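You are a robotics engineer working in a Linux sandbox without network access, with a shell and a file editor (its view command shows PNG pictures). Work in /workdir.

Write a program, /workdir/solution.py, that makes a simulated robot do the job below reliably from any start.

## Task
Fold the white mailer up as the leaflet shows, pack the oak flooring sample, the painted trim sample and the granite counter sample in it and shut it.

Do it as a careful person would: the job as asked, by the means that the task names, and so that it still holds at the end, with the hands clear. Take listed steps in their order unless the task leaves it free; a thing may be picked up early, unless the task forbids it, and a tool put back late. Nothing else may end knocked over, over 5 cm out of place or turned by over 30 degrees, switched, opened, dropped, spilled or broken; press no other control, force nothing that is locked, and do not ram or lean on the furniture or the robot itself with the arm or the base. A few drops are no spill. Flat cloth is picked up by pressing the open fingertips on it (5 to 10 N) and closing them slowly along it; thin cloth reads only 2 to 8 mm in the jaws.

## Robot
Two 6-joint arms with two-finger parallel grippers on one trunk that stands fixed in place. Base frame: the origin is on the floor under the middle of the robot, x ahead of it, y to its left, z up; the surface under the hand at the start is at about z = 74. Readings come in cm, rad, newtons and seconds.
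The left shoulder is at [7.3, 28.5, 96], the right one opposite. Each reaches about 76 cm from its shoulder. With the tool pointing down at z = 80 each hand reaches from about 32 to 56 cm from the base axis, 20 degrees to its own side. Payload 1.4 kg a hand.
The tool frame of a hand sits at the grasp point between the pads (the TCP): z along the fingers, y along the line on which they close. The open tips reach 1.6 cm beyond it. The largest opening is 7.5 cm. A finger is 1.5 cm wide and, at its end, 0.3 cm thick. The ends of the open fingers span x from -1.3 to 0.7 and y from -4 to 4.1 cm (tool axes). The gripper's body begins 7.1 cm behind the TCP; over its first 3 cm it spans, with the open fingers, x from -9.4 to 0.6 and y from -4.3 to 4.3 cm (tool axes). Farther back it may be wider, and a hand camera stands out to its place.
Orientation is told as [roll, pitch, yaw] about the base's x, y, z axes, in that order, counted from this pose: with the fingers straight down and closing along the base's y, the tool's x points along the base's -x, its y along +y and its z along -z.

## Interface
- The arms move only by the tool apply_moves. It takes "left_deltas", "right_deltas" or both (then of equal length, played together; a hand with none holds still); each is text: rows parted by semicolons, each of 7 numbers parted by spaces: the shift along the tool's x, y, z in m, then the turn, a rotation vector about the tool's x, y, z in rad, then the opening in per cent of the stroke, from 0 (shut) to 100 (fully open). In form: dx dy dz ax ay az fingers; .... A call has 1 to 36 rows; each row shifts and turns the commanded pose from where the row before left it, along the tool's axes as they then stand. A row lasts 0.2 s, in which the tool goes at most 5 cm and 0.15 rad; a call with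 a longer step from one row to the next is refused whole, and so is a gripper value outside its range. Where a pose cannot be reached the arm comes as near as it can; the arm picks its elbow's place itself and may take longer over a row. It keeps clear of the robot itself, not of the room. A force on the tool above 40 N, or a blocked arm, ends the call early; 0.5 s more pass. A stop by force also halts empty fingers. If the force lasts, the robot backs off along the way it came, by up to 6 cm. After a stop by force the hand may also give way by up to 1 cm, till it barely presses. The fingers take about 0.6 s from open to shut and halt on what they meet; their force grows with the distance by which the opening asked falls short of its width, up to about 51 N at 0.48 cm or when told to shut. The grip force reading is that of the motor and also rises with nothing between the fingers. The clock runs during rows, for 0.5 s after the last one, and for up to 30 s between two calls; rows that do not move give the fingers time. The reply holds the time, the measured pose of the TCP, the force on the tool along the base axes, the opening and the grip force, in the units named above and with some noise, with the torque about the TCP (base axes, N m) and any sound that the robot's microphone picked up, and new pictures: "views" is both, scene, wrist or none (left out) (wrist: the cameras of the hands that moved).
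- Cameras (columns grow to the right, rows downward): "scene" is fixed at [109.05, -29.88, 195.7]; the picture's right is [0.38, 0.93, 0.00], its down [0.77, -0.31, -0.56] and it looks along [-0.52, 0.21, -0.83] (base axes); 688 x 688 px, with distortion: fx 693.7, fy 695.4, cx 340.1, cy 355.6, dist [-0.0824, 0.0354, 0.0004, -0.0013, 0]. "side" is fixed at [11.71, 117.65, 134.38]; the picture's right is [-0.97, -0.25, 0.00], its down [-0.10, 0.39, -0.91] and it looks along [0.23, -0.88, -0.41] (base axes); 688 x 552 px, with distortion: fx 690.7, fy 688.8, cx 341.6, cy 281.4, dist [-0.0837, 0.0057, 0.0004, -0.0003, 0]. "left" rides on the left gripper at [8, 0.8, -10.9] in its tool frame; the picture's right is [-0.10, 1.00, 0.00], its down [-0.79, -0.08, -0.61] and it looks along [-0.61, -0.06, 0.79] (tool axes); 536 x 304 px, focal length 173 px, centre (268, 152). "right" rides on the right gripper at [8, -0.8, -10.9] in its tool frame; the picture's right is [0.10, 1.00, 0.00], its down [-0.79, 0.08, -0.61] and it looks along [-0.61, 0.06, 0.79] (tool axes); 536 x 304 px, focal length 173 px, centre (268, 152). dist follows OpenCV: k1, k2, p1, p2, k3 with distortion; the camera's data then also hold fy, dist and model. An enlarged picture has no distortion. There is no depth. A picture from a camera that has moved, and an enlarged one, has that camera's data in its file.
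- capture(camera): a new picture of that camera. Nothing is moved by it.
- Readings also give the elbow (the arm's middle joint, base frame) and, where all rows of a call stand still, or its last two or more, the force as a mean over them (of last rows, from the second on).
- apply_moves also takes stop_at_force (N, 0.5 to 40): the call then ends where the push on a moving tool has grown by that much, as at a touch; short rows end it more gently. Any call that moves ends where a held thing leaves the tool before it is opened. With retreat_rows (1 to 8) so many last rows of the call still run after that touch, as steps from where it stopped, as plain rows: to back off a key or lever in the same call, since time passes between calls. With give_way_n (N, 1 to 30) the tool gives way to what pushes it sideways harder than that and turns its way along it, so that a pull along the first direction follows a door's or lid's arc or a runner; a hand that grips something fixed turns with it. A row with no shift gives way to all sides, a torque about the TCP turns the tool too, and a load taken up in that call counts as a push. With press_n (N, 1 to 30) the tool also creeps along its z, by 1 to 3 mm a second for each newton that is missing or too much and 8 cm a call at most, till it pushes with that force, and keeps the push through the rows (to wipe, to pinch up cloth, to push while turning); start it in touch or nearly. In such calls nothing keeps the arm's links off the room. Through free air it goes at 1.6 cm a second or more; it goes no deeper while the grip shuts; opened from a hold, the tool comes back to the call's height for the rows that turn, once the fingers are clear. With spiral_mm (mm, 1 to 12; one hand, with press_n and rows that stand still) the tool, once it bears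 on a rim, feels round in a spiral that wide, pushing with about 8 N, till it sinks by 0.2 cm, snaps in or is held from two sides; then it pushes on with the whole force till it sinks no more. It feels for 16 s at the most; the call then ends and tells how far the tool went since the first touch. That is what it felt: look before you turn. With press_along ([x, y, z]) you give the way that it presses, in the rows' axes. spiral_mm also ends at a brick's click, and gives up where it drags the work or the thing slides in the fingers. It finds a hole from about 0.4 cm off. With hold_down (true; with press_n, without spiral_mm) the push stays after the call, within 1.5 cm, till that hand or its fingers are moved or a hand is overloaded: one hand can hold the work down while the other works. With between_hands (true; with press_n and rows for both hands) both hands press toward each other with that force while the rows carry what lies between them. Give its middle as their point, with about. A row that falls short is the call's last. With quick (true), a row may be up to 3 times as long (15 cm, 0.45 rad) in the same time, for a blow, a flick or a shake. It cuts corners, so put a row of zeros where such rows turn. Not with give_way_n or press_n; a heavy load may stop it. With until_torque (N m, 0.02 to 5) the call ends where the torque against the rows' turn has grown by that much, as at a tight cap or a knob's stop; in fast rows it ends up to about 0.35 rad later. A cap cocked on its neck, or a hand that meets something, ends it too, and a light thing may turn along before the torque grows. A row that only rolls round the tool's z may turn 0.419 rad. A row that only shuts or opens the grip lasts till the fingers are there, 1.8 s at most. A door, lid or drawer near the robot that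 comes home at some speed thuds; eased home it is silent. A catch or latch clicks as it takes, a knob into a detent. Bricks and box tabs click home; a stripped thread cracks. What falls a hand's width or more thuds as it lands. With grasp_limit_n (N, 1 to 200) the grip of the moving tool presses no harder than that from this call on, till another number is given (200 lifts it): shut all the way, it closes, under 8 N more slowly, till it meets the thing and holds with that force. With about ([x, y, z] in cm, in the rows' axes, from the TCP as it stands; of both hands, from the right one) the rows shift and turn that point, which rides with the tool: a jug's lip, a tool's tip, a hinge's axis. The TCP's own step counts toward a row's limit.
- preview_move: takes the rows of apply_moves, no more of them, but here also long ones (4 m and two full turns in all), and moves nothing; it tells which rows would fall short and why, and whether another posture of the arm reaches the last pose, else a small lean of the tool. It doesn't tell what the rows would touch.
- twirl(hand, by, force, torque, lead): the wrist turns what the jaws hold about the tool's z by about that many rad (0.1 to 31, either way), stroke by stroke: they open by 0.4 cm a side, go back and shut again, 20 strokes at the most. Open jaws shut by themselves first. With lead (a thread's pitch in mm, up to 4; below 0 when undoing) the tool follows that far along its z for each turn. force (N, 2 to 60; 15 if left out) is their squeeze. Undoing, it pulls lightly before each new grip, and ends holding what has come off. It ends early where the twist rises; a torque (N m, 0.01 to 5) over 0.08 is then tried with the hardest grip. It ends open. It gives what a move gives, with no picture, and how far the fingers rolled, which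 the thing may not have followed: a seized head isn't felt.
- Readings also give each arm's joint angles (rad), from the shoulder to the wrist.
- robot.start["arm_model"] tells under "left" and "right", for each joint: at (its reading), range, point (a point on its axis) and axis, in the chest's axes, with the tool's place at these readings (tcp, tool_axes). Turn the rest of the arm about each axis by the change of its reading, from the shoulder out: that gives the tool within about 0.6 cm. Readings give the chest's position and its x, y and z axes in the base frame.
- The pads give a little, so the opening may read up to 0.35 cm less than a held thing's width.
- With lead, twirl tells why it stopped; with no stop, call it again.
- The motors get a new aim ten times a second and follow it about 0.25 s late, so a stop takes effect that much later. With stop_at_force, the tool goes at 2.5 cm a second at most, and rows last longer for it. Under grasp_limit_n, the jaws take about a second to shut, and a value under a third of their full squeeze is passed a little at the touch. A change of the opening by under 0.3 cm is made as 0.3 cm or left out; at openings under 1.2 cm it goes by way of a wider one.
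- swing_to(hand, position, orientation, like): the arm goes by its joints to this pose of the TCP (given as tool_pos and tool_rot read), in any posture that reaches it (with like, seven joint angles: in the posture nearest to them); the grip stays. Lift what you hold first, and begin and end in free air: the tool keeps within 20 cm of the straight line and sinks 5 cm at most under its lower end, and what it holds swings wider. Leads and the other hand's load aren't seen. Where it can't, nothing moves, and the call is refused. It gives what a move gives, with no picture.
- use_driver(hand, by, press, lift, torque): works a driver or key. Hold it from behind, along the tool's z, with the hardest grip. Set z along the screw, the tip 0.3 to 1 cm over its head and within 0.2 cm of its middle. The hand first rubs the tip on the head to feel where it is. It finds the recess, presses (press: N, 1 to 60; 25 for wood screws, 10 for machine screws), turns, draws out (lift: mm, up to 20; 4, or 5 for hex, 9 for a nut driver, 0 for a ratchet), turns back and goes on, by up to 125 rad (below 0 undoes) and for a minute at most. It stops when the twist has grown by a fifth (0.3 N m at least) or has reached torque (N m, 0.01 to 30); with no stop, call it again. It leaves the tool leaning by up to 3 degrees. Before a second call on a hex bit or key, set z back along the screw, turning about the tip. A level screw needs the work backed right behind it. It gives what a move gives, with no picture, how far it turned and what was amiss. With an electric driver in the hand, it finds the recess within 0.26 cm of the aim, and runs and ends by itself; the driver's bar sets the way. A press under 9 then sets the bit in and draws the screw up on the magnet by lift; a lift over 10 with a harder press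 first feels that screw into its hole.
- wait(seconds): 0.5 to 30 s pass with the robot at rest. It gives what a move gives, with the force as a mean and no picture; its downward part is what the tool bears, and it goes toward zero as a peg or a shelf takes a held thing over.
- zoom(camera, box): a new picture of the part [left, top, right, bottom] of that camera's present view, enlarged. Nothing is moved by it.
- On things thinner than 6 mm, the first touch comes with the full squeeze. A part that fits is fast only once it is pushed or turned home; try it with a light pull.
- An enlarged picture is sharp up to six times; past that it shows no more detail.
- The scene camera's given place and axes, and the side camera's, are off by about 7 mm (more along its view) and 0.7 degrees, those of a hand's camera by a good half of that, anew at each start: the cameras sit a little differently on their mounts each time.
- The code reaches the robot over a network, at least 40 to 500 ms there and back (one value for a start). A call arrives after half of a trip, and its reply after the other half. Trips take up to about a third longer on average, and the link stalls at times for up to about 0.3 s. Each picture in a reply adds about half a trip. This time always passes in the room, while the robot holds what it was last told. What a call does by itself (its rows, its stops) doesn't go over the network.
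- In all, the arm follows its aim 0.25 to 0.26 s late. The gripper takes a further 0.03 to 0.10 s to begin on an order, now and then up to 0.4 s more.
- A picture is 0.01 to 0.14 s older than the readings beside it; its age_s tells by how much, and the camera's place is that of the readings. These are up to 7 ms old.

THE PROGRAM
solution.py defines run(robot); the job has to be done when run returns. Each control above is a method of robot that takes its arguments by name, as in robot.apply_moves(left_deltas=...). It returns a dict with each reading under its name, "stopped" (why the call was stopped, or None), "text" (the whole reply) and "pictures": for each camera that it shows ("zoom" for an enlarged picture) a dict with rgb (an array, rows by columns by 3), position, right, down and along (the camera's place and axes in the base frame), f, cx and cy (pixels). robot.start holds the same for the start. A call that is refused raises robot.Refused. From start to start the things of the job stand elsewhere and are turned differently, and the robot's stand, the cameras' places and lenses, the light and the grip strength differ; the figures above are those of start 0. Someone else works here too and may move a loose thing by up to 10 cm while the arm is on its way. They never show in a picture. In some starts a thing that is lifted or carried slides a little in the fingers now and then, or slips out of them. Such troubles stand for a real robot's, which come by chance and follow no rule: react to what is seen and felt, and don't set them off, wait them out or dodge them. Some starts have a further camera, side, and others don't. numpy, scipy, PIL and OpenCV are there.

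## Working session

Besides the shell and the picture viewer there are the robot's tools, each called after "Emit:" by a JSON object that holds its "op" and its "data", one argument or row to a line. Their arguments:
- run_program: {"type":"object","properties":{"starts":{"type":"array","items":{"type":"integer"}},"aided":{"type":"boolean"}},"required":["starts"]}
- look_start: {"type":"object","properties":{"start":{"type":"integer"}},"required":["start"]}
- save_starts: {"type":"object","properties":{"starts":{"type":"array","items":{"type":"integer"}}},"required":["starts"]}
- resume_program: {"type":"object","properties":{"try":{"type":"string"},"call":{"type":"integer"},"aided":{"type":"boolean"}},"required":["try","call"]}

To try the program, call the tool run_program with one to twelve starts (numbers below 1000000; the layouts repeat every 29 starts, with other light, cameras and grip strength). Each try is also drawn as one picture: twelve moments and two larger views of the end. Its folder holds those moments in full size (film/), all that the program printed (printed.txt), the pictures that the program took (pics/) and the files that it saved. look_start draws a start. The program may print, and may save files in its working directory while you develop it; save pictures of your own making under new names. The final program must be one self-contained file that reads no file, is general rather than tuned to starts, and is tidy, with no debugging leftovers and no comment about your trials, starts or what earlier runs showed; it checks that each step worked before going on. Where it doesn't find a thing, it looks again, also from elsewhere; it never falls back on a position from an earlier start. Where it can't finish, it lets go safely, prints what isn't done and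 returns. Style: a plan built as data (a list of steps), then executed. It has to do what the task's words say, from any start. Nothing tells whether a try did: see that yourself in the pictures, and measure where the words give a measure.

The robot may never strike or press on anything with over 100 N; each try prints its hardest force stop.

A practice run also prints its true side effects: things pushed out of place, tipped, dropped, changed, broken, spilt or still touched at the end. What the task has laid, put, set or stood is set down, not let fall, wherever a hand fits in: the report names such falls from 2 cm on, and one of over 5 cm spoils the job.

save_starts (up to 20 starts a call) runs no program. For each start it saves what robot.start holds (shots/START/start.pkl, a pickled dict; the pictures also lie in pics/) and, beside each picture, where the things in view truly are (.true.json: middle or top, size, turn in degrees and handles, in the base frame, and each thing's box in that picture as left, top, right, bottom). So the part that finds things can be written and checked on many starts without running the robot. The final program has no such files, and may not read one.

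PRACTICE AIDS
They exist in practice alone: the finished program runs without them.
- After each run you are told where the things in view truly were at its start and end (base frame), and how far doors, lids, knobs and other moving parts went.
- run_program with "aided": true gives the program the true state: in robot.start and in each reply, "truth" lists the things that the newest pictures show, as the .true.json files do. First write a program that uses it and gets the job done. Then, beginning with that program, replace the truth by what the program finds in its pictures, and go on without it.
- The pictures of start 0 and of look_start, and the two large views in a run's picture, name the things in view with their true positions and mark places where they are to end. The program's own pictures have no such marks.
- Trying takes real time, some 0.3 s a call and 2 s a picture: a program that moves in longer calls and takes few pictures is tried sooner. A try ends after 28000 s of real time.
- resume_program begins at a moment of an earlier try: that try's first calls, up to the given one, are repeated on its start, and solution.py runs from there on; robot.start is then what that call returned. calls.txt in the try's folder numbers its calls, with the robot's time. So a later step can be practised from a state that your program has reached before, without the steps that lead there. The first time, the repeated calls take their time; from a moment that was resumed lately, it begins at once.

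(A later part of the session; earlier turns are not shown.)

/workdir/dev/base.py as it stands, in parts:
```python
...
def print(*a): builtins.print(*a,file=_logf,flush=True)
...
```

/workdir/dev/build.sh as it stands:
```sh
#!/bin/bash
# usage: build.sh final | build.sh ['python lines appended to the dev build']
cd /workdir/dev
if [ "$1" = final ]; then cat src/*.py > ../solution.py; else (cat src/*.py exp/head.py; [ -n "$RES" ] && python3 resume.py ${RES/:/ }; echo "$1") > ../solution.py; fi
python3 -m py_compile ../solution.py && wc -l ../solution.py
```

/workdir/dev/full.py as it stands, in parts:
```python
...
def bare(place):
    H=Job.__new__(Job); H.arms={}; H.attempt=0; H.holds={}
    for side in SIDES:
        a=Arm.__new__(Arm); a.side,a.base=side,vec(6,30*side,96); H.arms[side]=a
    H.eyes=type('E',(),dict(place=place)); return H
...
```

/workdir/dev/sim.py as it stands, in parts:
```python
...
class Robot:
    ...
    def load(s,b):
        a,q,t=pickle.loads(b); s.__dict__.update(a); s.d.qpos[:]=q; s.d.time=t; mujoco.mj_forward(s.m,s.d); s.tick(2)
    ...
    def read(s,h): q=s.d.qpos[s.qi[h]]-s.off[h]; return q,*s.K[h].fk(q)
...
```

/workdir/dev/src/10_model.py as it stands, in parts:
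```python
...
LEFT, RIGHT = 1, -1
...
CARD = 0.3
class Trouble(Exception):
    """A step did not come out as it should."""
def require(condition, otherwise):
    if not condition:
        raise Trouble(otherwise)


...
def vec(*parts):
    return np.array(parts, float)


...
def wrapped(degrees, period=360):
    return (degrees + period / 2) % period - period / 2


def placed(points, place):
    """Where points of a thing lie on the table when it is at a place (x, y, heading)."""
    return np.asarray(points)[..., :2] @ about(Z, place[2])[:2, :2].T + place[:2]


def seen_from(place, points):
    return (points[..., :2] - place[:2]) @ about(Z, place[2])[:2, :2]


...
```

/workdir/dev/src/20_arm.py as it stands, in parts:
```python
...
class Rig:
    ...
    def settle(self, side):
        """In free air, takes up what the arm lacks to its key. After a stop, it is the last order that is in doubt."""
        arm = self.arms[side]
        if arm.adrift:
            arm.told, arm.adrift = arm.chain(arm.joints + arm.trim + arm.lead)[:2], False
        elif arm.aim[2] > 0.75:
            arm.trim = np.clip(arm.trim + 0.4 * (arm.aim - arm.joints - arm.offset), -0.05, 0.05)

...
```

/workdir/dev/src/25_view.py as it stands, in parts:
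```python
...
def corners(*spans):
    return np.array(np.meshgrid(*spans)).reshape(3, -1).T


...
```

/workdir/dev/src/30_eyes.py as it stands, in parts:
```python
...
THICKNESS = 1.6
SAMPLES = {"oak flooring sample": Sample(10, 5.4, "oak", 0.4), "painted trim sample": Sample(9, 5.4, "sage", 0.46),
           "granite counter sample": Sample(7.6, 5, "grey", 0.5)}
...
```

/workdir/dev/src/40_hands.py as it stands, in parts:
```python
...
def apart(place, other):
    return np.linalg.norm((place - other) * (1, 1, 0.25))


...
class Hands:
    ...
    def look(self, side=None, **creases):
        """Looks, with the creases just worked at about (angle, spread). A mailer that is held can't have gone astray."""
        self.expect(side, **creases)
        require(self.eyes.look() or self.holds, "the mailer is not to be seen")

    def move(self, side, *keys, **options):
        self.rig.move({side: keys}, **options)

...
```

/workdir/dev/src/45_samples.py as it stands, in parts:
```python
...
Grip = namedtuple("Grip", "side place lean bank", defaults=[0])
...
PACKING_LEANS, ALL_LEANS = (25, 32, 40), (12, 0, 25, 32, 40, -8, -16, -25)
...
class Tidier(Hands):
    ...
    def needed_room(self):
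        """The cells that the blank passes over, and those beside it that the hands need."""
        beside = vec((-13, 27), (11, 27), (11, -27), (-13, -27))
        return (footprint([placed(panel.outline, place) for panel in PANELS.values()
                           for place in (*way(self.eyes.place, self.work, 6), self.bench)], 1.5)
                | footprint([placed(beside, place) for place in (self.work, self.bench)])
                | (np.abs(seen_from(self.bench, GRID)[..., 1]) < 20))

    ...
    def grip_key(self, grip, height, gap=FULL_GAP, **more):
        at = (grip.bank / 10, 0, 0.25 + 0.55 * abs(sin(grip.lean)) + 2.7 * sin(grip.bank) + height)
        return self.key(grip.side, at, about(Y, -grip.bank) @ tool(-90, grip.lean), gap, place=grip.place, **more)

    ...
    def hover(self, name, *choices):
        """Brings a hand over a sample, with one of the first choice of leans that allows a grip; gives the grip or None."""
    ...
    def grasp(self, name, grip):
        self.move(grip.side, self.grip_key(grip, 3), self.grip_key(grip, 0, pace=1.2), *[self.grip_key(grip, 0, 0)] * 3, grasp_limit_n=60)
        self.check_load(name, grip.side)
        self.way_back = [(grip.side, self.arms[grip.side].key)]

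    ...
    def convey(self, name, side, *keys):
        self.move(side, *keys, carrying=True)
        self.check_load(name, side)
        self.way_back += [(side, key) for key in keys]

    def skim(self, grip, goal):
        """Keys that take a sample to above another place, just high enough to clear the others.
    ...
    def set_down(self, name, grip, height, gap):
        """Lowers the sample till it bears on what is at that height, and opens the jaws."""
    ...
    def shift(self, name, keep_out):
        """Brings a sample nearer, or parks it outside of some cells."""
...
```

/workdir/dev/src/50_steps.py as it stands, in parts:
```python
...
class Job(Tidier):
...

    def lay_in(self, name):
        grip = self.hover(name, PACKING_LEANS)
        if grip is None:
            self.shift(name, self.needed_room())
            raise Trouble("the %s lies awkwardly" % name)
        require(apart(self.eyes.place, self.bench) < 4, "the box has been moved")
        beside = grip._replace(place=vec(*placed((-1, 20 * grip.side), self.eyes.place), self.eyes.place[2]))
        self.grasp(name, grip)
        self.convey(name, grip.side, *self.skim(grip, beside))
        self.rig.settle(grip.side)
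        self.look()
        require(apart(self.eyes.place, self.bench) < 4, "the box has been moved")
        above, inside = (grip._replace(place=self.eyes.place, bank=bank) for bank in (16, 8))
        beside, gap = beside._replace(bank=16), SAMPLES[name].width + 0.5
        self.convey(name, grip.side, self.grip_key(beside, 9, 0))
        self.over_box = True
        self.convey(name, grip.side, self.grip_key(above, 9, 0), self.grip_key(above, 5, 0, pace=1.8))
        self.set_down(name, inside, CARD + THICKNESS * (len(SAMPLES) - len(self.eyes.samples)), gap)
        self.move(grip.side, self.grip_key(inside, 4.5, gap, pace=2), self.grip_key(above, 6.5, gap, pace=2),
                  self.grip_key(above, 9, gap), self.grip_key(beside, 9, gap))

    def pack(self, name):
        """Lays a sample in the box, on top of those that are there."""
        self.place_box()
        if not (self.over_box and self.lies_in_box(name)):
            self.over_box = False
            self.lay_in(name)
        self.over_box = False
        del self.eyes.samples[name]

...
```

```bash
cd /workdir/dev; sed -n 1,120p src/45_samples.py; sed -n 215,288p src/45_samples.py
```

```text
# ---------------------------------------------------------------- room to work in, and the samples

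Grip = namedtuple("Grip", "side place lean bank", defaults=[0])
Grip.__doc__ = """A hand across a sample; the place is that of a mailer whose floor the sample would lie on, lengthwise.

The hand leans along the sample, and banks away from the lid.
"""
PACKING_LEANS, ALL_LEANS = (25, 32, 40), (12, 0, 25, 32, 40, -8, -16, -25)
# The fingers' turns for hooking a sample, by lean and roll, and how much worse than the others each one bites.
HOOKS = [(tool(0, lean) @ about(Z, roll), drawback) for lean, roll, drawback in (
    (20, 0, 0), (32, 0, 0), (40, 0, 0), (47, 0, 0), (-10, 60, 0), (-30, 60, 0), (50, 30, 1), (52, 70, 3.5))]


def rim_points(name, place):
    """Points round a sample at a place."""
    outline = placed(sample_outline(name), place)
    return np.vstack(np.linspace(outline, np.roll(outline, 1, 0), 5, endpoint=False))


def cells_at(cells, points):
    rows, columns = (np.clip(np.round((points[..., n] - GRID[0, 0, n]) / CELL), 0, cells.shape[n] - 1).astype(int) for n in (0, 1))
    return cells[rows, columns]


def room_in(cells):
    """For each cell, the distance to the nearest one that is not free; below 0 within those."""
    inside, outside = (cv2.distanceTransform(np.uint8(part), cv2.DIST_L2, 5) for part in (cells, ~cells))
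    return CELL * (inside - outside)


def way(start, end, count):
    """Places from one to another that keep a blank's far end back as long as they can."""
    places, shares = np.linspace(start, end, count), np.linspace(0, 1, count)
    places[:, 0] = start[0] + (end[0] - start[0]) * (shares ** 2 if end[0] > start[0] else 1 - (1 - shares) ** 2)
    return places


def strokes(name):
    """Straight pushes on a sample's sides, in its own frame: the fingertip's two ends, and the sample's places cm by cm."""
    for turn, (depth, span) in zip((0, 90, 180, 270), [SAMPLES[name][:2], SAMPLES[name][1::-1]] * 2):
        for offset, veer, _ in corners(np.linspace(2 - span / 2, span / 2 - 2, 3), (-25, 0, 25), 0):
            point, start = placed([(-depth / 2, offset), (-depth / 2 - 1.6, offset)], (0, 0, turn))
            step, places = placed(X, (0, 0, turn + veer)), [np.zeros(3)]
            while len(places) < 8 and abs(places[-1][2] - veer) < 35:
                lever = vec(*(point - places[-1][:2]), 0)
                spin = cross(lever, (*step, 0)) / (np.hypot(depth, span) ** 2 / 13 + lever @ lever)
                point = point + step
                places.append(places[-1] + (*step, 0) - cross(spin, lever) + np.degrees(spin))
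                if len(places) > 3:
                    yield (start, start + len(places) * step), np.array(places)


class Tidier(Hands):
    """Chooses where to work, and handles the samples."""

    def __init__(self, robot):
        super().__init__(robot)
        self.table = self.work = self.bench = None
        self.way_back, self.over_box = [], False

    def choose_places(self):
        """Finds the things, and places for the blank and for the box where both arms reach well and the table is bare.

        Where the table has no room for the whole blank, a side flap may hang over its edge.
        """
        def fitting(points, wanted):
            def cost(place):
                return np.maximum(0, 1 - cells_at(room, placed(points, place))).sum() + np.abs(place - wanted) @ (2, 1, 1)

            return min(corners(np.arange(34.5, 42.1, 0.5), np.arange(-14, 15), (-8, -4, 0, 4, 8)), key=cost)

        self.locate(*SAMPLES)
        self.table = self.eyes.free_table()
        room, (along, across, _) = room_in(self.table), MARK_POINT.T
        for rim in (MARK_POINT[along > -7], MARK_POINT[(along > 4) & (np.abs(across) < 19)]):
            self.work = x, y, heading = fitting(rim, (36.5, 0, 0))
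            if cells_at(room, placed(rim, self.work)).min() > -4:
                self.bench = fitting(corners(np.arange(-5, 6, 2), (-9, 9), 0), (max(38, x + 1), y / 2, 2 * heading))
                return
        raise Trouble("the table has no room for the blank where both arms reach")

    def needed_room(self):
        """The cells that the blank passes over, and those beside it that the hands need."""
        beside = vec((-13, 27), (11, 27), (11, -27), (-13, -27))
        return (footprint([placed(panel.outline, place) for panel in PANELS.values()
                           for place in (*way(self.eyes.place, self.work, 6), self.bench)], 1.5)
                | footprint([placed(beside, place) for place in (self.work, self.bench)])
                | (np.abs(seen_from(self.bench, GRID)[..., 1]) < 20))

    def side_of(self, place):
        return LEFT if place[1] > self.bench[1] else RIGHT

    def bare_table(self, name):
        """The cells that are free for a sample."""
        return self.table & ~footprint([self.eyes.outline(other) for other in self.eyes.samples if other != name], 1)

    def grip_key(self, grip, height, gap=FULL_GAP, **more):
        at = (grip.bank / 10, 0, 0.25 + 0.55 * abs(sin(grip.lean)) + 2.7 * sin(grip.bank) + height)
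        return self.key(grip.side, at, about(Y, -grip.bank) @ tool(-90, grip.lean), gap, place=grip.place, **more)

    def standing_rims(self):
        rims = self.eyes.rims()
        return rims[rims[:, 2] > TABLE + 1.2]

    def ease_at(self, name, side, key):
        """The room that a hand has at a key by a sample, with the mailer and the other samples round it."""
        others = [np.c_[rim_points(other, place), np.full(20, TABLE + THICKNESS)]
                  for other, place in self.eyes.samples.items() if other != name]
        return min(self.ease(side, key, key._replace(position=key.position + 6 * Z)),
                   clearance(key, self.standing_rims()) - 1.5, *(clearance(key, points) - 0.4 for points in others))

    def best_grip(self, name, place, leans):
        """The easiest grip on a sample at a place, with the first of the leans that leaves room enough; or None."""
        side = self.side_of(place)
        grips = [Grip(side, vec(*place[:2], wrapped(place[2] + turn - 90 * side) + 90 * side), lean)
                 for lean in leans for turn in (90, -90)]
        eases = [min(1, self.ease_at(name, side, self.grip_key(grip, 0))) for grip in grips]
        return grips[np.argmax(eases)] if max(eases) > 0 else None

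    def parking(self, name, grip, keep_out):
        if keys and self.arms[keys[0][0]].gap > 4:
            self.move(keys[0][0], *(key._replace(pace=1.5) for _, key in keys[::-1]))
            self.over_box = False

    def hook_key(self, side, point, hook, height=0, **more):
        """The key with the fingertips at a point of the table, leaning on the line from the shoulder."""
        heading = np.degrees(np.arctan2(*(point - self.arms[side].base[:2])[::-1]))
        return self.key(side, (0, 0, 0.4 + height), hook, place=(*point, heading), **more)

    def best_stroke(self, name, side):
        """The push within reach that takes a sample over bare table farthest toward where it is easily gripped."""
        def cost(start, path):
            places = [vec(*placed(on, place), place[2] + on[2]) for on in path[2:]]
            room = min(cells_at(rooms, placed(start, place)), *(cells_at(rooms, rim_points(name, on)).min() for on in places))
            away = places[-1][:2] - self.arms[side].base[:2]
            askew = abs(placed(Y, (0, 0, places[-1][2])) @ unit(away))
            return abs(np.linalg.norm(away) - 42) + 2 * askew + 2 * max(0, 0.5 - room)

        place = self.eyes.samples[name]
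        rooms = room_in(self.bare_table(name) & ~footprint([placed(panel.outline, self.eyes.place) for panel in PANELS.values()]))
        pushes = [(cost(ends[0], path), ends, path[-1]) for ends, path in strokes(name)]
        choices = [(price + drawback, ends, hook, goal) for price, ends, goal in pushes for hook, drawback in HOOKS]
        for _, ends, hook, goal in sorted(choices, key=lambda choice: choice[0])[:len(choices) // 2]:
            keys = [self.hook_key(side, end, hook) for end in placed(ends, place)]
            if self.ease(side, *keys) > -0.4 and min(self.ease_at(name, side, key) for key in keys) > -0.4:
                return ends, hook, goal
        raise Trouble("the %s is out of reach" % name)

    def nudge(self, name):
        """Hooks the shut fingers behind a sample that no grip reaches, and pushes it some way along the table."""
        def key(point, height=0, **more):
            return self.hook_key(side, point, hook, height, **more)

        def drawn_back(point):
            high = key(point, 2, gap=FULL_GAP)
            return high._replace(position=high.position - 8 * high.turn[:, 2])

        side = self.side_of(self.eyes.samples[name])
        ends, hook, goal = self.best_stroke(name, side)
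        if self.approach(name, side, drawn_back(placed(ends[0], self.eyes.samples[name]))):
            place = self.eyes.samples[name]
            start, end = placed(ends, place)
            self.move(side, key(start, 3.5), key(start, pace=0.9),
                      *(key(point, push=-2.5 * Z, pace=0.9) for point in (start, start, start, end, end)),
                      key(end), key(end, 4), drawn_back(end))
            self.eyes.samples[name] = vec(*placed(goal, place), place[2] + goal[2])
            self.find_sample(name)
            require(apart(self.eyes.samples[name], place) > 1.5, "the %s does not follow the fingers" % name)

    def shift(self, name, keep_out):
        """Brings a sample nearer, or parks it outside of some cells."""
        grip = self.hover(name, ALL_LEANS)
        if grip is None:
            return self.nudge(name)
        goal = self.parking(name, grip, keep_out)
        self.grasp(name, grip)
        self.convey(name, grip.side, *self.skim(grip, goal))
        self.set_down(name, goal, 0, FULL_GAP)
        self.move(grip.side, self.grip_key(goal, 6, pace=2))
        self.eyes.samples[name] = goal.place + (0, 0, 90)
        self.find_sample(name)

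    def make_room(self):
        """Parks the samples that lie in the way, the nearest first, and those that would be hard to pack."""
        keep_out = self.needed_room()
        for _ in range(12):
            awkward = [name for name, place in self.eyes.samples.items()
                       if cells_at(keep_out, rim_points(name, place)).any() or not self.best_grip(name, place, PACKING_LEANS)]
            if not awkward:
                return
            self.shift(min(awkward, key=lambda name: self.eyes.samples[name][0]), keep_out)
        raise Trouble("the %s is still in the way" % awkward[0])
```

```bash
cd /workdir/dev; cat cl.py | head -30; python3 cl.py 061_start179 228 241 2>&1 | cut -c1-260; python3 cl.py 057_start150 234 241 2>&1 | cut -c1-260; grep -A12 "== pack the oak" ../runs/061_start179/log.txt | cut -c1-200
```

```text
"""cl.py RUN from to [keys]: per call readings and truth"""
from lv import *
rec,looks=load(sys.argv[1]); keys=sys.argv[4:]
np.set_printoptions(precision=1)
for n in range(int(sys.argv[2]),int(sys.argv[3])+1):
    name,kw,r=rec[n]
    if 't' not in r: continue
    T={t['name'].replace('white mailer ',''):t for t in r.get('truth') or []}
    o=[]
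    for k in keys:
        for m,t in T.items():
            if m.startswith(k): o.append('%s=%s'%(k,t['now'] if 'now' in t else '%s y%s%s'%(t['centre'],t['yaw'],' tilt%s'%t['tilt'] if t.get('tilt') else ''))); break
    print(n,'t%.0f'%r['t'],*['%s[%d] %s g%.2f F%s'%(h[0],kw[h+'_deltas'].count(';')+1,np.array(r[h+'_tool_pos']),r[h+'_gripper_width'],np.array(r[h+'_force'])) for h in('left','right') if h+'_deltas' in kw],*o)
229 t418 l[9] [59.5 30.  76. ] g5.34 F[3.8 0.9 0.8]
230 t422 l[12] [38.2 20.6 78.3] g5.34 F[ 2.2  0.6 -1.6]
234 t425 l[3] [39.2 21.1 85.8] g5.34 F[-3.3 -1.2 -0.9]
235 t428 l[10] [40.   0.6 82. ] g5.34 F[ 0.6 -0.4  1.7]
236 t430 l[3] [39.7  0.4 78.4] g5.34 F[-2.9  0.8  0.7]
237 t431 l[3] [39.6  0.5 77.2] g5.34 F[1.3 0.1 3.7]
238 t433 l[6] [39.7  0.5 77.3] g5.91 F[-0.4 -0.4 -1.6]
239 t437 l[13] [39.4 21.  86.2] g5.93 F[ 0.1 -1.  -1.3]
240 t441 l[15] [27.9 37.8 92. ] g7.50 F[-1.1 -0.7 -1.9] r[15] [ 27.3 -37.1  92.1] g7.47 F[ 0.7 -0.4  0.5]
241 t444 r[10] [ 56.2 -31.7  81.5] g7.47 F[-0.8  0.   0.9]
235 t431 l[3] [39.8 20.4 85.8] g5.30 F[ 2.2  0.  -1.7]
236 t434 l[10] [40.7 -0.  81.8] g5.30 F[0.4 0.4 3.1]
237 t436 l[3] [40.6 -0.3 78.1] g5.30 F[-4.2  1.4  1.1]
238 t437 l[3] [40.7 -0.4 77.3] g5.30 F[-0.6  1.5  4.6]
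239 t440 l[6] [40.6 -0.3 77.4] g5.89 F[-0.6 -0.4 -1.3]
240 t443 l[12] [39.8 20.4 86. ] g5.93 F[ 2.3 -0.7 -0.9]
241 t447 l[15] [28.7 37.  92. ] g7.25 F[ 0.1 -0.3 -0.8] r[15] [ 28.5 -38.   91.8] g7.49 F[0.4 0.3 1.1]
== pack the oak flooring sample call 223 t403
  L45 c228 t412 find_sample<approach q0.84 [38.   0.1 -0.1] d [-0.8  0.  -0.1]
     find oak f [ 58.5  29.6 100. ] d [-1.  0. -1.]
  L46 c233 t422 lay_in<pack q0.89 [38.   0.3 -0.2] d [-0.8  0.2 -0.2]
== pack the painted trim sample call 239 t437
  L47 c244 t444 find_sample<approach q0.90 [38.1  4.1 -3.1] d [-0.7 -0.  -0.1]
     find paint [ 56.5 -31.7  41.7] d [-0.3 -0.1 -2.3]
  TROUBLE the box has been moved @ pack>lay_in call 244 | l tip [-12.7  32.7  16.1] gap 7.50 F [ 0.3 -0.8 -1.8] | r tip [20.  34.5  6.1] gap 7.47 F [-0.8  0.   0.9]
     call 245 every row is in reach
     call 247 every row is in reach
  L48 c251 t452 back_off q0.83 [38.2  4.  -3.1] d [-0.6 -0.1 -0.1]
== pack the painted trim sample attempt 1 call 251 t452
  L49 c255 t457 reach<hold_side q0.88 [38.1  4.1 -3. ] d [-0.7 -0.   0. ]
```

```bash
cd /workdir/dev; python3 cl.py 061_start179 234 240 "white mailer" oak lid "back wall" "left lid wing" tuck 2>&1 | cut -c1-260; python3 - <<'EOF'
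import pickle,glob,re,numpy as np
# box shift during every lay-in exit
rows=[]
for d in sorted(glob.glob('/workdir/runs/06[0129]_start*')):
    rec,_=pickle.load(open(d+'/rec.pkl','rb')); txt=open(d+'/log.txt').read()
    steps=[(int(m[2]),m[1]) for m in re.finditer(r'== (.*?) call (\d+)',txt)]
    for (c,s),(c2,s2) in zip(steps,steps[1:]):
        if s.startswith('pack') and s[:12]!=s2[:12]:
            def box(n):
                return next((t for t in rec[n][2].get('truth') or [] if t['name']=='white mailer'),None)
            a,b=box(c2-1),box(c2)
            h='left' if 'left_deltas' in rec[c2][1] else 'right'
            if a and b:
                sh=np.array(b['centre'])-a['centre']
                T={t['name']:t.get('now') for t in rec[c2-1][2]['truth']}
                if np.linalg.norm(sh)>0.35 or abs(b['yaw']-a['yaw'])>2: print(d[-12:],s[9:14],h,np.round(sh,1),b['yaw']-a['yaw'],'rot',np.round(np.degrees(rec[c2][2][h+'_tool_rot'])),'lid',T.get('white mailer lid'),T.get('white mailer back wall'))
                rows.append(1)
print(len(rows))
EOF
cat tp.py | head -20; cat full.py | head
```

```text
234 t425 l[3] [39.2 21.1 85.8] g5.34 F[-3.3 -1.2 -0.9] white mailer=[38.8, 0.1, 74.1] y-90.0 oak=[39.3, 20.9, 84.3] y91.0 tilt16 lid=0.3 back wall=89.0 left lid wing=0.9 tuck=0.0
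235 t428 l[10] [40.   0.6 82. ] g5.34 F[ 0.6 -0.4  1.7] white mailer=[38.8, 0.1, 74.1] y-90.0 oak=[40.3, 1.3, 80.2] y91.0 tilt16 lid=0.3 back wall=89.0
236 t430 l[3] [39.7  0.4 78.4] g5.34 F[-2.9  0.8  0.7] white mailer=[38.8, 0.1, 74.4] y-91.0 tilt3 oak=[39.8, 1.0, 76.6] y90.0 tilt8 lid=-1.6 back wall=89.0
237 t431 l[3] [39.6  0.5 77.2] g5.34 F[1.3 0.1 3.7] white mailer=[38.9, 0.2, 74.1] y-91.0 oak=[39.8, 1.1, 75.5] y91.0 tilt8 back wall=88.7
238 t433 l[6] [39.7  0.5 77.3] g5.91 F[-0.4 -0.4 -1.6] white mailer=[38.8, 0.2, 74.2] y-91.0 tilt1 oak=[39.9, 1.1, 75.2] y91.0 tilt1 back wall=87.5
239 t437 l[13] [39.4 21.  86.2] g5.93 F[ 0.1 -1.  -1.3] white mailer=[38.8, 4.1, 74.1] y-93.0 oak=[39.9, 3.4, 75.1] y90.0 lid=-1.4 back wall=88.8 left lid wing=0.9 tuck=-0.6
240 t441 l[15] [27.9 37.8 92. ] g7.50 F[-1.1 -0.7 -1.9] r[15] [ 27.3 -37.1  92.1] g7.47 F[ 0.7 -0.4  0.5] white mailer=[38.8, 4.1, 74.1] y-93.0 oak=[39.9, 3.4, 75.1] y90.0 left lid wing=0.9
060_start156 oak f left [-0.1  0.4 -0.1] -1.0 rot [ 14. -26. -93.] lid None 87.9
060_start158 oak f left [-0.3  0.8 -0.1] -2.0 rot [ 16. -23. -98.] lid None 88.1
060_start166 oak f left [-0.3  1.  -0.1] -1.0 rot [  19.  -28. -100.] lid None 88.1
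060_start167 oak f left [-0.5  1.  -0.1] -1.0 rot [ 15. -28. -90.] lid None 88.1
061_start171 oak f left [ 0.   1.  -0.2] -3.0 rot [ 13. -26. -92.] lid None 88.4
061_start175 oak f left [-0.2  0.4 -0.1] 0.0 rot [ 20. -26. -98.] lid None 87.8
061_start178 oak f left [ 0.   0.8 -0.1] -2.0 rot [  15.  -22. -100.] lid None 88.3
061_start179 oak f left [ 0.   3.9 -0.1] -2.0 rot [  24.  -38. -106.] lid None 87.5
069_start135 oak f right [-0.6 -0.1 -0.1] 0.0 rot [-17. -23. 100.] lid None 87.2
069_start205 oak f left [-0.2  0.9 -0.1] -2.0 rot [ 15. -24. -97.] lid None 88.1
/069_start48 oak f right [-0.4  0.  -0.1] 0.0 rot [-17. -22. 101.] lid None 87.3
143
"""tp.py RUN side finger calls: tip in box frame after that call, by the last look's state"""
from lv import *
run=sys.argv[1]; side=int(sys.argv[2]); finger=int(sys.argv[3]); rec,looks=load(run); np.set_printoptions(precision=2,suppress=True)
for n in map(int,sys.argv[4:]):
    L=[l for l in looks if l['call']<=n][-1]; st=L['state']; r=rec[n][2]
    a=Arm(side,r); a.offset=np.radians(st[ERRORS[side]]); p,t=a.pose(); ax=about(Z,st[2])@np.diag([1,side,1])
    tip=ax.T@(p+t@(FINGERTIP+side*finger*a.gap/2*Y)-vec(*st[:2],TABLE))
    print(n,'tip',tip,'z',ax.T@t[:,2],'y',ax.T@t[:,1],'q',a.joints,'off',st[ERRORS[side]],'F',r[a.name+'_force'])
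import glob
exec(''.join(open(p).read() for p in sorted(glob.glob('/workdir/dev/src/*.py'))))
np.set_printoptions(suppress=True, precision=1, linewidth=250)
def bare(place):
    H=Job.__new__(Job); H.arms={}; H.attempt=0; H.holds={}
    for side in SIDES:
        a=Arm.__new__(Arm); a.side,a.base=side,vec(6,30*side,96); H.arms[side]=a
    H.eyes=type('E',(),dict(place=place)); return H
def cloud(place,A):
    R,T=panel_frames(place,[A[c] for c in CREASES])
```

```bash
cd /workdir/dev; python3 - <<'EOF'
from full import *
import pickle,re
E={}
for d in sorted(glob.glob('/workdir/runs/0[56][0-9]_start*')):
    try: rec,_=pickle.load(open(d+'/rec.pkl','rb'))
    except: continue
    if '== shut the lid' not in open(d+'/log.txt').read(): continue
    for name,kw,r in rec[::-1]:
        T={t['name']:t for t in r.get('truth') or []}
        if all(k in T for k in ('white mailer',*SAMPLES)):
            b=T['white mailer']; pl=vec(*b['centre'][:2],b['yaw']+90)
            for k in SAMPLES: E.setdefault(k,[]).append((*seen_from(pl,vec(*T[k]['centre'][:2])), wrapped(T[k]['yaw']-b['yaw'],180)))
            break
for k,v in E.items():
    v=np.array(v); print(k,len(v)); print(np.percentile(v,(0,2,10,50,90,98,100),axis=0).T)
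H=bare(vec(38,0,0))
lid=np.vstack([corners(5.25,np.arange(-14,14.1,.5),np.arange(7.5,24,.5)),corners(5.25,np.arange(-9,9.1,.5),np.arange(0,7.5,.5))])+(38,0,74)
front=corners(-5.25,np.arange(-9,9.1,.5),np.arange(0,7.3,.3))+(38,0,74)
for lean in (25,32,40):
  for bank,h,gap,dx in ((8,.3,5.4,0),(8,.3,5.9,0),(8,4.5,5.9,0),(16,5,5.4,0),(16,6.5,5.9,0),(16,9,5.4,0),(16,9,5.9,0),(16,9,2,0),(16,9,2,-1),(16,9,5.4,-1)):
    k=H.grip_key(Grip(LEFT,vec(38+dx,0,0),lean,bank),h,gap)
    pts=np.array([[x,y,z] for (x,z,t) in ((.55,1.6,.3),(-.6,1.6,.3),(.55,-4.4,2.1),(-9.4,-4.4,2.1),(.55,-5.6,2.1),(-9.4,-5.6,2.1)) for y in (gap/2+t,-gap/2-t)]+[[x,y,z] for x in (.6,-9.4) for y in (4.3,-4.3) for z in (-5.6,-7.8)])
    w=pts@k.turn.T+k.position-(38,0,74); i=w[:,0].argmax(); low=w[w[:,2]<7.4]
    print(lean,bank,h,gap,dx,'maxX',w[i],'from',pts[i],'minX below top',low[:,0].min().round(1) if len(low) else None)
EOF
```

```text
oak flooring sample 72
[[ 0.   0.4  0.7  1.   1.2  1.3  1.4]
 [-1.2 -0.9 -0.4  0.2  0.8  1.2  1.5]
 [-3.  -3.  -2.   0.   2.   3.6  5. ]]
painted trim sample 72
[[ -0.    0.    0.3   0.6   1.    1.2   1.4]
 [ -1.2  -0.8  -0.6   0.1   0.5   1.3   2. ]
 [-11.   -3.   -1.9   0.    2.    2.6   4. ]]
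granite counter sample 72
[[-0.6 -0.3  0.2  0.7  1.1  1.7  2.6]
 [-1.5 -1.3 -0.9 -0.3  0.3  0.5  0.8]
 [-2.  -2.  -1.   1.   3.   4.6  6. ]]
25 8 0.3 5.4 0 maxX [4.8 3.  7. ] from [ 0.6  4.8 -4.4] minX below top -4.8
25 8 0.3 5.9 0 maxX [5.1 3.  7. ] from [ 0.6  5.1 -4.4] minX below top -5.1
25 8 4.5 5.9 0 maxX [ 5.1  3.  11.2] from [ 0.6  5.1 -4.4] minX below top -2.5
25 16 5 5.4 0 maxX [ 4.8  3.  12.6] from [ 0.6  4.8 -4.4] minX below top -1.4
25 16 6.5 5.9 0 maxX [ 5.   3.  14.1] from [ 0.6  5.1 -4.4] minX below top -1.6
25 16 9 5.4 0 maxX [ 4.8  3.  16.6] from [ 0.6  4.8 -4.4] minX below top None
25 16 9 5.9 0 maxX [ 5.   3.  16.6] from [ 0.6  5.1 -4.4] minX below top None
25 16 9 2 0 maxX [ 4.   3.6 17.4] from [ 0.6  4.3 -5.6] minX below top None
25 16 9 2 -1 maxX [ 3.   3.6 17.4] from [ 0.6  4.3 -5.6] minX below top None
25 16 9 5.4 -1 maxX [ 3.8  3.  16.6] from [ 0.6  4.8 -4.4] minX below top None
32 8 0.3 5.4 0 maxX [4.9 3.6 6.6] from [ 0.6  4.8 -4.4] minX below top -4.8
32 8 0.3 5.9 0 maxX [5.1 3.6 6.7] from [ 0.6  5.1 -4.4] minX below top -5.0
32 8 4.5 5.9 0 maxX [ 5.1  3.6 10.9] from [ 0.6  5.1 -4.4] minX below top -2.5
32 16 5 5.4 0 maxX [ 4.9  3.6 12.2] from [ 0.6  4.8 -4.4] minX below top -1.4
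32 16 6.5 5.9 0 maxX [ 5.1  3.6 13.8] from [ 0.6  5.1 -4.4] minX below top -1.6
32 16 9 5.4 0 maxX [ 4.9  3.6 16.2] from [ 0.6  4.8 -4.4] minX below top None
32 16 9 5.9 0 maxX [ 5.1  3.6 16.3] from [ 0.6  5.1 -4.4] minX below top None
32 16 9 2 0 maxX [ 4.1  4.3 17. ] from [ 0.6  4.3 -5.6] minX below top None
32 16 9 2 -1 maxX [ 3.1  4.3 17. ] from [ 0.6  4.3 -5.6] minX below top None
32 16 9 5.4 -1 maxX [ 3.9  3.6 16.2] from [ 0.6  4.8 -4.4] minX below top None
40 8 0.3 5.4 0 maxX [5.  4.3 6.1] from [ 0.6  4.8 -4.4] minX below top -4.7
40 8 0.3 5.9 0 maxX [5.2 4.3 6.2] from [ 0.6  5.1 -4.4] minX below top -4.9
40 8 4.5 5.9 0 maxX [ 5.2  4.3 10.4] from [ 0.6  5.1 -4.4] minX below top -2.5
40 16 5 5.4 0 maxX [ 5.   4.3 11.7] from [ 0.6  4.8 -4.4] minX below top -1.4
40 16 6.5 5.9 0 maxX [ 5.3  4.3 13.3] from [ 0.6  5.1 -4.4] minX below top -1.6
40 16 9 5.4 0 maxX [ 5.   4.3 15.7] from [ 0.6  4.8 -4.4] minX below top None
40 16 9 5.9 0 maxX [ 5.3  4.3 15.8] from [ 0.6  5.1 -4.4] minX below top None
40 16 9 2 0 maxX [ 4.3  5.1 16.5] from [ 0.6  4.3 -5.6] minX below top None
40 16 9 2 -1 maxX [ 3.3  5.1 16.5] from [ 0.6  4.3 -5.6] minX below top None
40 16 9 5.4 -1 maxX [ 4.   4.3 15.7] from [ 0.6  4.8 -4.4] minX below top None
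```

```bash
cd /workdir/dev; python3 - <<'EOF'
p='src/50_steps.py'; s=open(p).read()
old=s[s.index("    def lay_in(self, name):"):s.index("    def pack(self, name):")]
new='''    def by_box(self, grip, x, y, bank):
        """The grip on a sample that lies along the box, at a point of the box's frame toward the hand's own side."""
        place = self.eyes.place
        return grip._replace(place=vec(*placed((x, y * grip.side), place), place[2]), bank=bank)

    def lay_in(self, name):
        grip = self.hover(name, PACKING_LEANS)
        if grip is None:
            self.shift(name, self.needed_room())
            raise Trouble("the %s lies awkwardly" % name)
        require(apart(self.eyes.place, self.bench) < 4, "the box has been moved")
        self.grasp(name, grip)
        self.convey(name, grip.side, *self.skim(grip, self.by_box(grip, -1, 20, 0)))
        self.rig.settle(grip.side)
        self.look()
        require(apart(self.eyes.place, self.bench) < 4, "the box has been moved")
        beside, over, above, inside = (self.by_box(grip, *at) for at in ((-1, 20, 16), (-1, 0, 16), (0, 0, 16), (0, 0, 8)))
        gap = SAMPLES[name].width + 0.5
        self.convey(name, grip.side, self.grip_key(beside, 9, 0))
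        self.over_box = True
        self.convey(name, grip.side, self.grip_key(over, 9, 0), self.grip_key(above, 5, 0, pace=1.8))
        self.set_down(name, inside, CARD + THICKNESS * (len(SAMPLES) - len(self.eyes.samples)), gap)
        self.move(grip.side, self.grip_key(inside, 4.5, gap, pace=2), self.grip_key(over, 6.5, gap, pace=2), self.grip_key(over, 9, 3))
        self.look()
        self.move(grip.side, self.grip_key(beside, 9, 3))

'''
open(p,'w').write(s.replace(old,new))
EOF
./build.sh "TRIES=5; STOP='fold the tuck'"; grep -n "def table" -A32 src/25_view.py; grep -n "CELL\b.*=\|^GRID" src/*.py | head -4
```

```text
2042 ../solution.py
121:    def table(self, state, height):
122-        """The table's cells at a height: their blueness, greenness and brightness beside the wood's, and their weights."""
123-        pixels, depths = self.project(GRID + height * Z, state)
124-        colours, shown = self.sample(self.colours, pixels), self.shows(pixels, depths)
125-        for level in BEAM_LEVELS:
126-            crossings = GRID + (self.position - GRID) * (level - TABLE) / (max(level, self.position[2]) - TABLE)
127-            shown &= (np.abs(crossings[..., :2]) > BEAM_CORNER).any(2)
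128-        near = colours[shown & (np.abs(seen_from(state[PLACE], GRID) - (11, 0)) < (23, 55)).all(2)]
129-        if len(near) < 500:
130-            return colours, np.zeros(shown.shape)
131-        near = near[near[:, 2] > np.median(near[:, 2]) - 0.5]
132-        warmest = np.sort(near[:, 0])[min(len(near) // 4, 500)]
133-        wood = np.median(near[near[:, 0] < warmest + 0.17], 0)
134-        distances = np.linalg.norm(GRID - self.position, axis=2)
135-        return colours - wood, shown * np.minimum(8, self.f / distances * (self.position[2] - TABLE) / distances)
136-
137-    def sight(self, state, chosen):
138-        """Works out where the chosen marks should show, on the card's face toward the camera."""
139-        turns, shifts = panel_frames(state[PLACE], state[ANGLES])
140-        position, axes = self.camera(state)
141-        bends = np.r_[0, state[ANGLES]][MARK_PANEL] * MARK_CREASE
142-        marks = np.flatnonzero(chosen & (~MARK_CREASE | (np.abs(bends) > 25)))
143-        panels, eyes = MARK_PANEL[marks], np.einsum("nji,nj->ni", turns, position - shifts)
144-        face = np.sign(eyes[panels, 2:] - CARD / 2) * CARD / 2
145-        flat = MARK_POINT[marks] + face * (Z - MARK_OUT[marks] * np.clip(bends[marks, None] / 90, -1, 1))
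146-        points, outs = apply(turns[panels], flat) + shifts[panels], apply(turns[panels], MARK_OUT[marks])
147-        pixels, depths = self.project(points, state)
148-
149-        local = np.einsum("nji,nmj->nmi", turns, points - shifts[:, None])
150-        drop = eyes[:, None, 2] - local[..., 2]
151-        share = (eyes[:, None, 2] - CARD / 2) / np.where(drop == 0, 1e-9, drop)
152-        pierced = label_at(eyes[:, None] + share[..., None] * (local - eyes[:, None])) == np.arange(len(PARTS))[:, None]
153-        covered = (pierced & (share > 0) & ((1 - share) * depths > 0.4)).any(0)
src/25_view.py:75:CELL = 0.5
src/25_view.py:76:GRID = np.dstack([*np.meshgrid(np.arange(0, 100, CELL), np.arange(-75, 75, CELL), indexing="ij"), np.full((200, 300), TABLE)])
src/30_eyes.py:24:        cv2.fillPoly(cells, [np.int32(np.round((outline[:, 1::-1] - origin[::-1]) / CELL * 16))], 1, shift=4)
src/30_eyes.py:25:    return cv2.distanceTransform(1 - cells, cv2.DIST_L2, 5) * CELL <= margin
```

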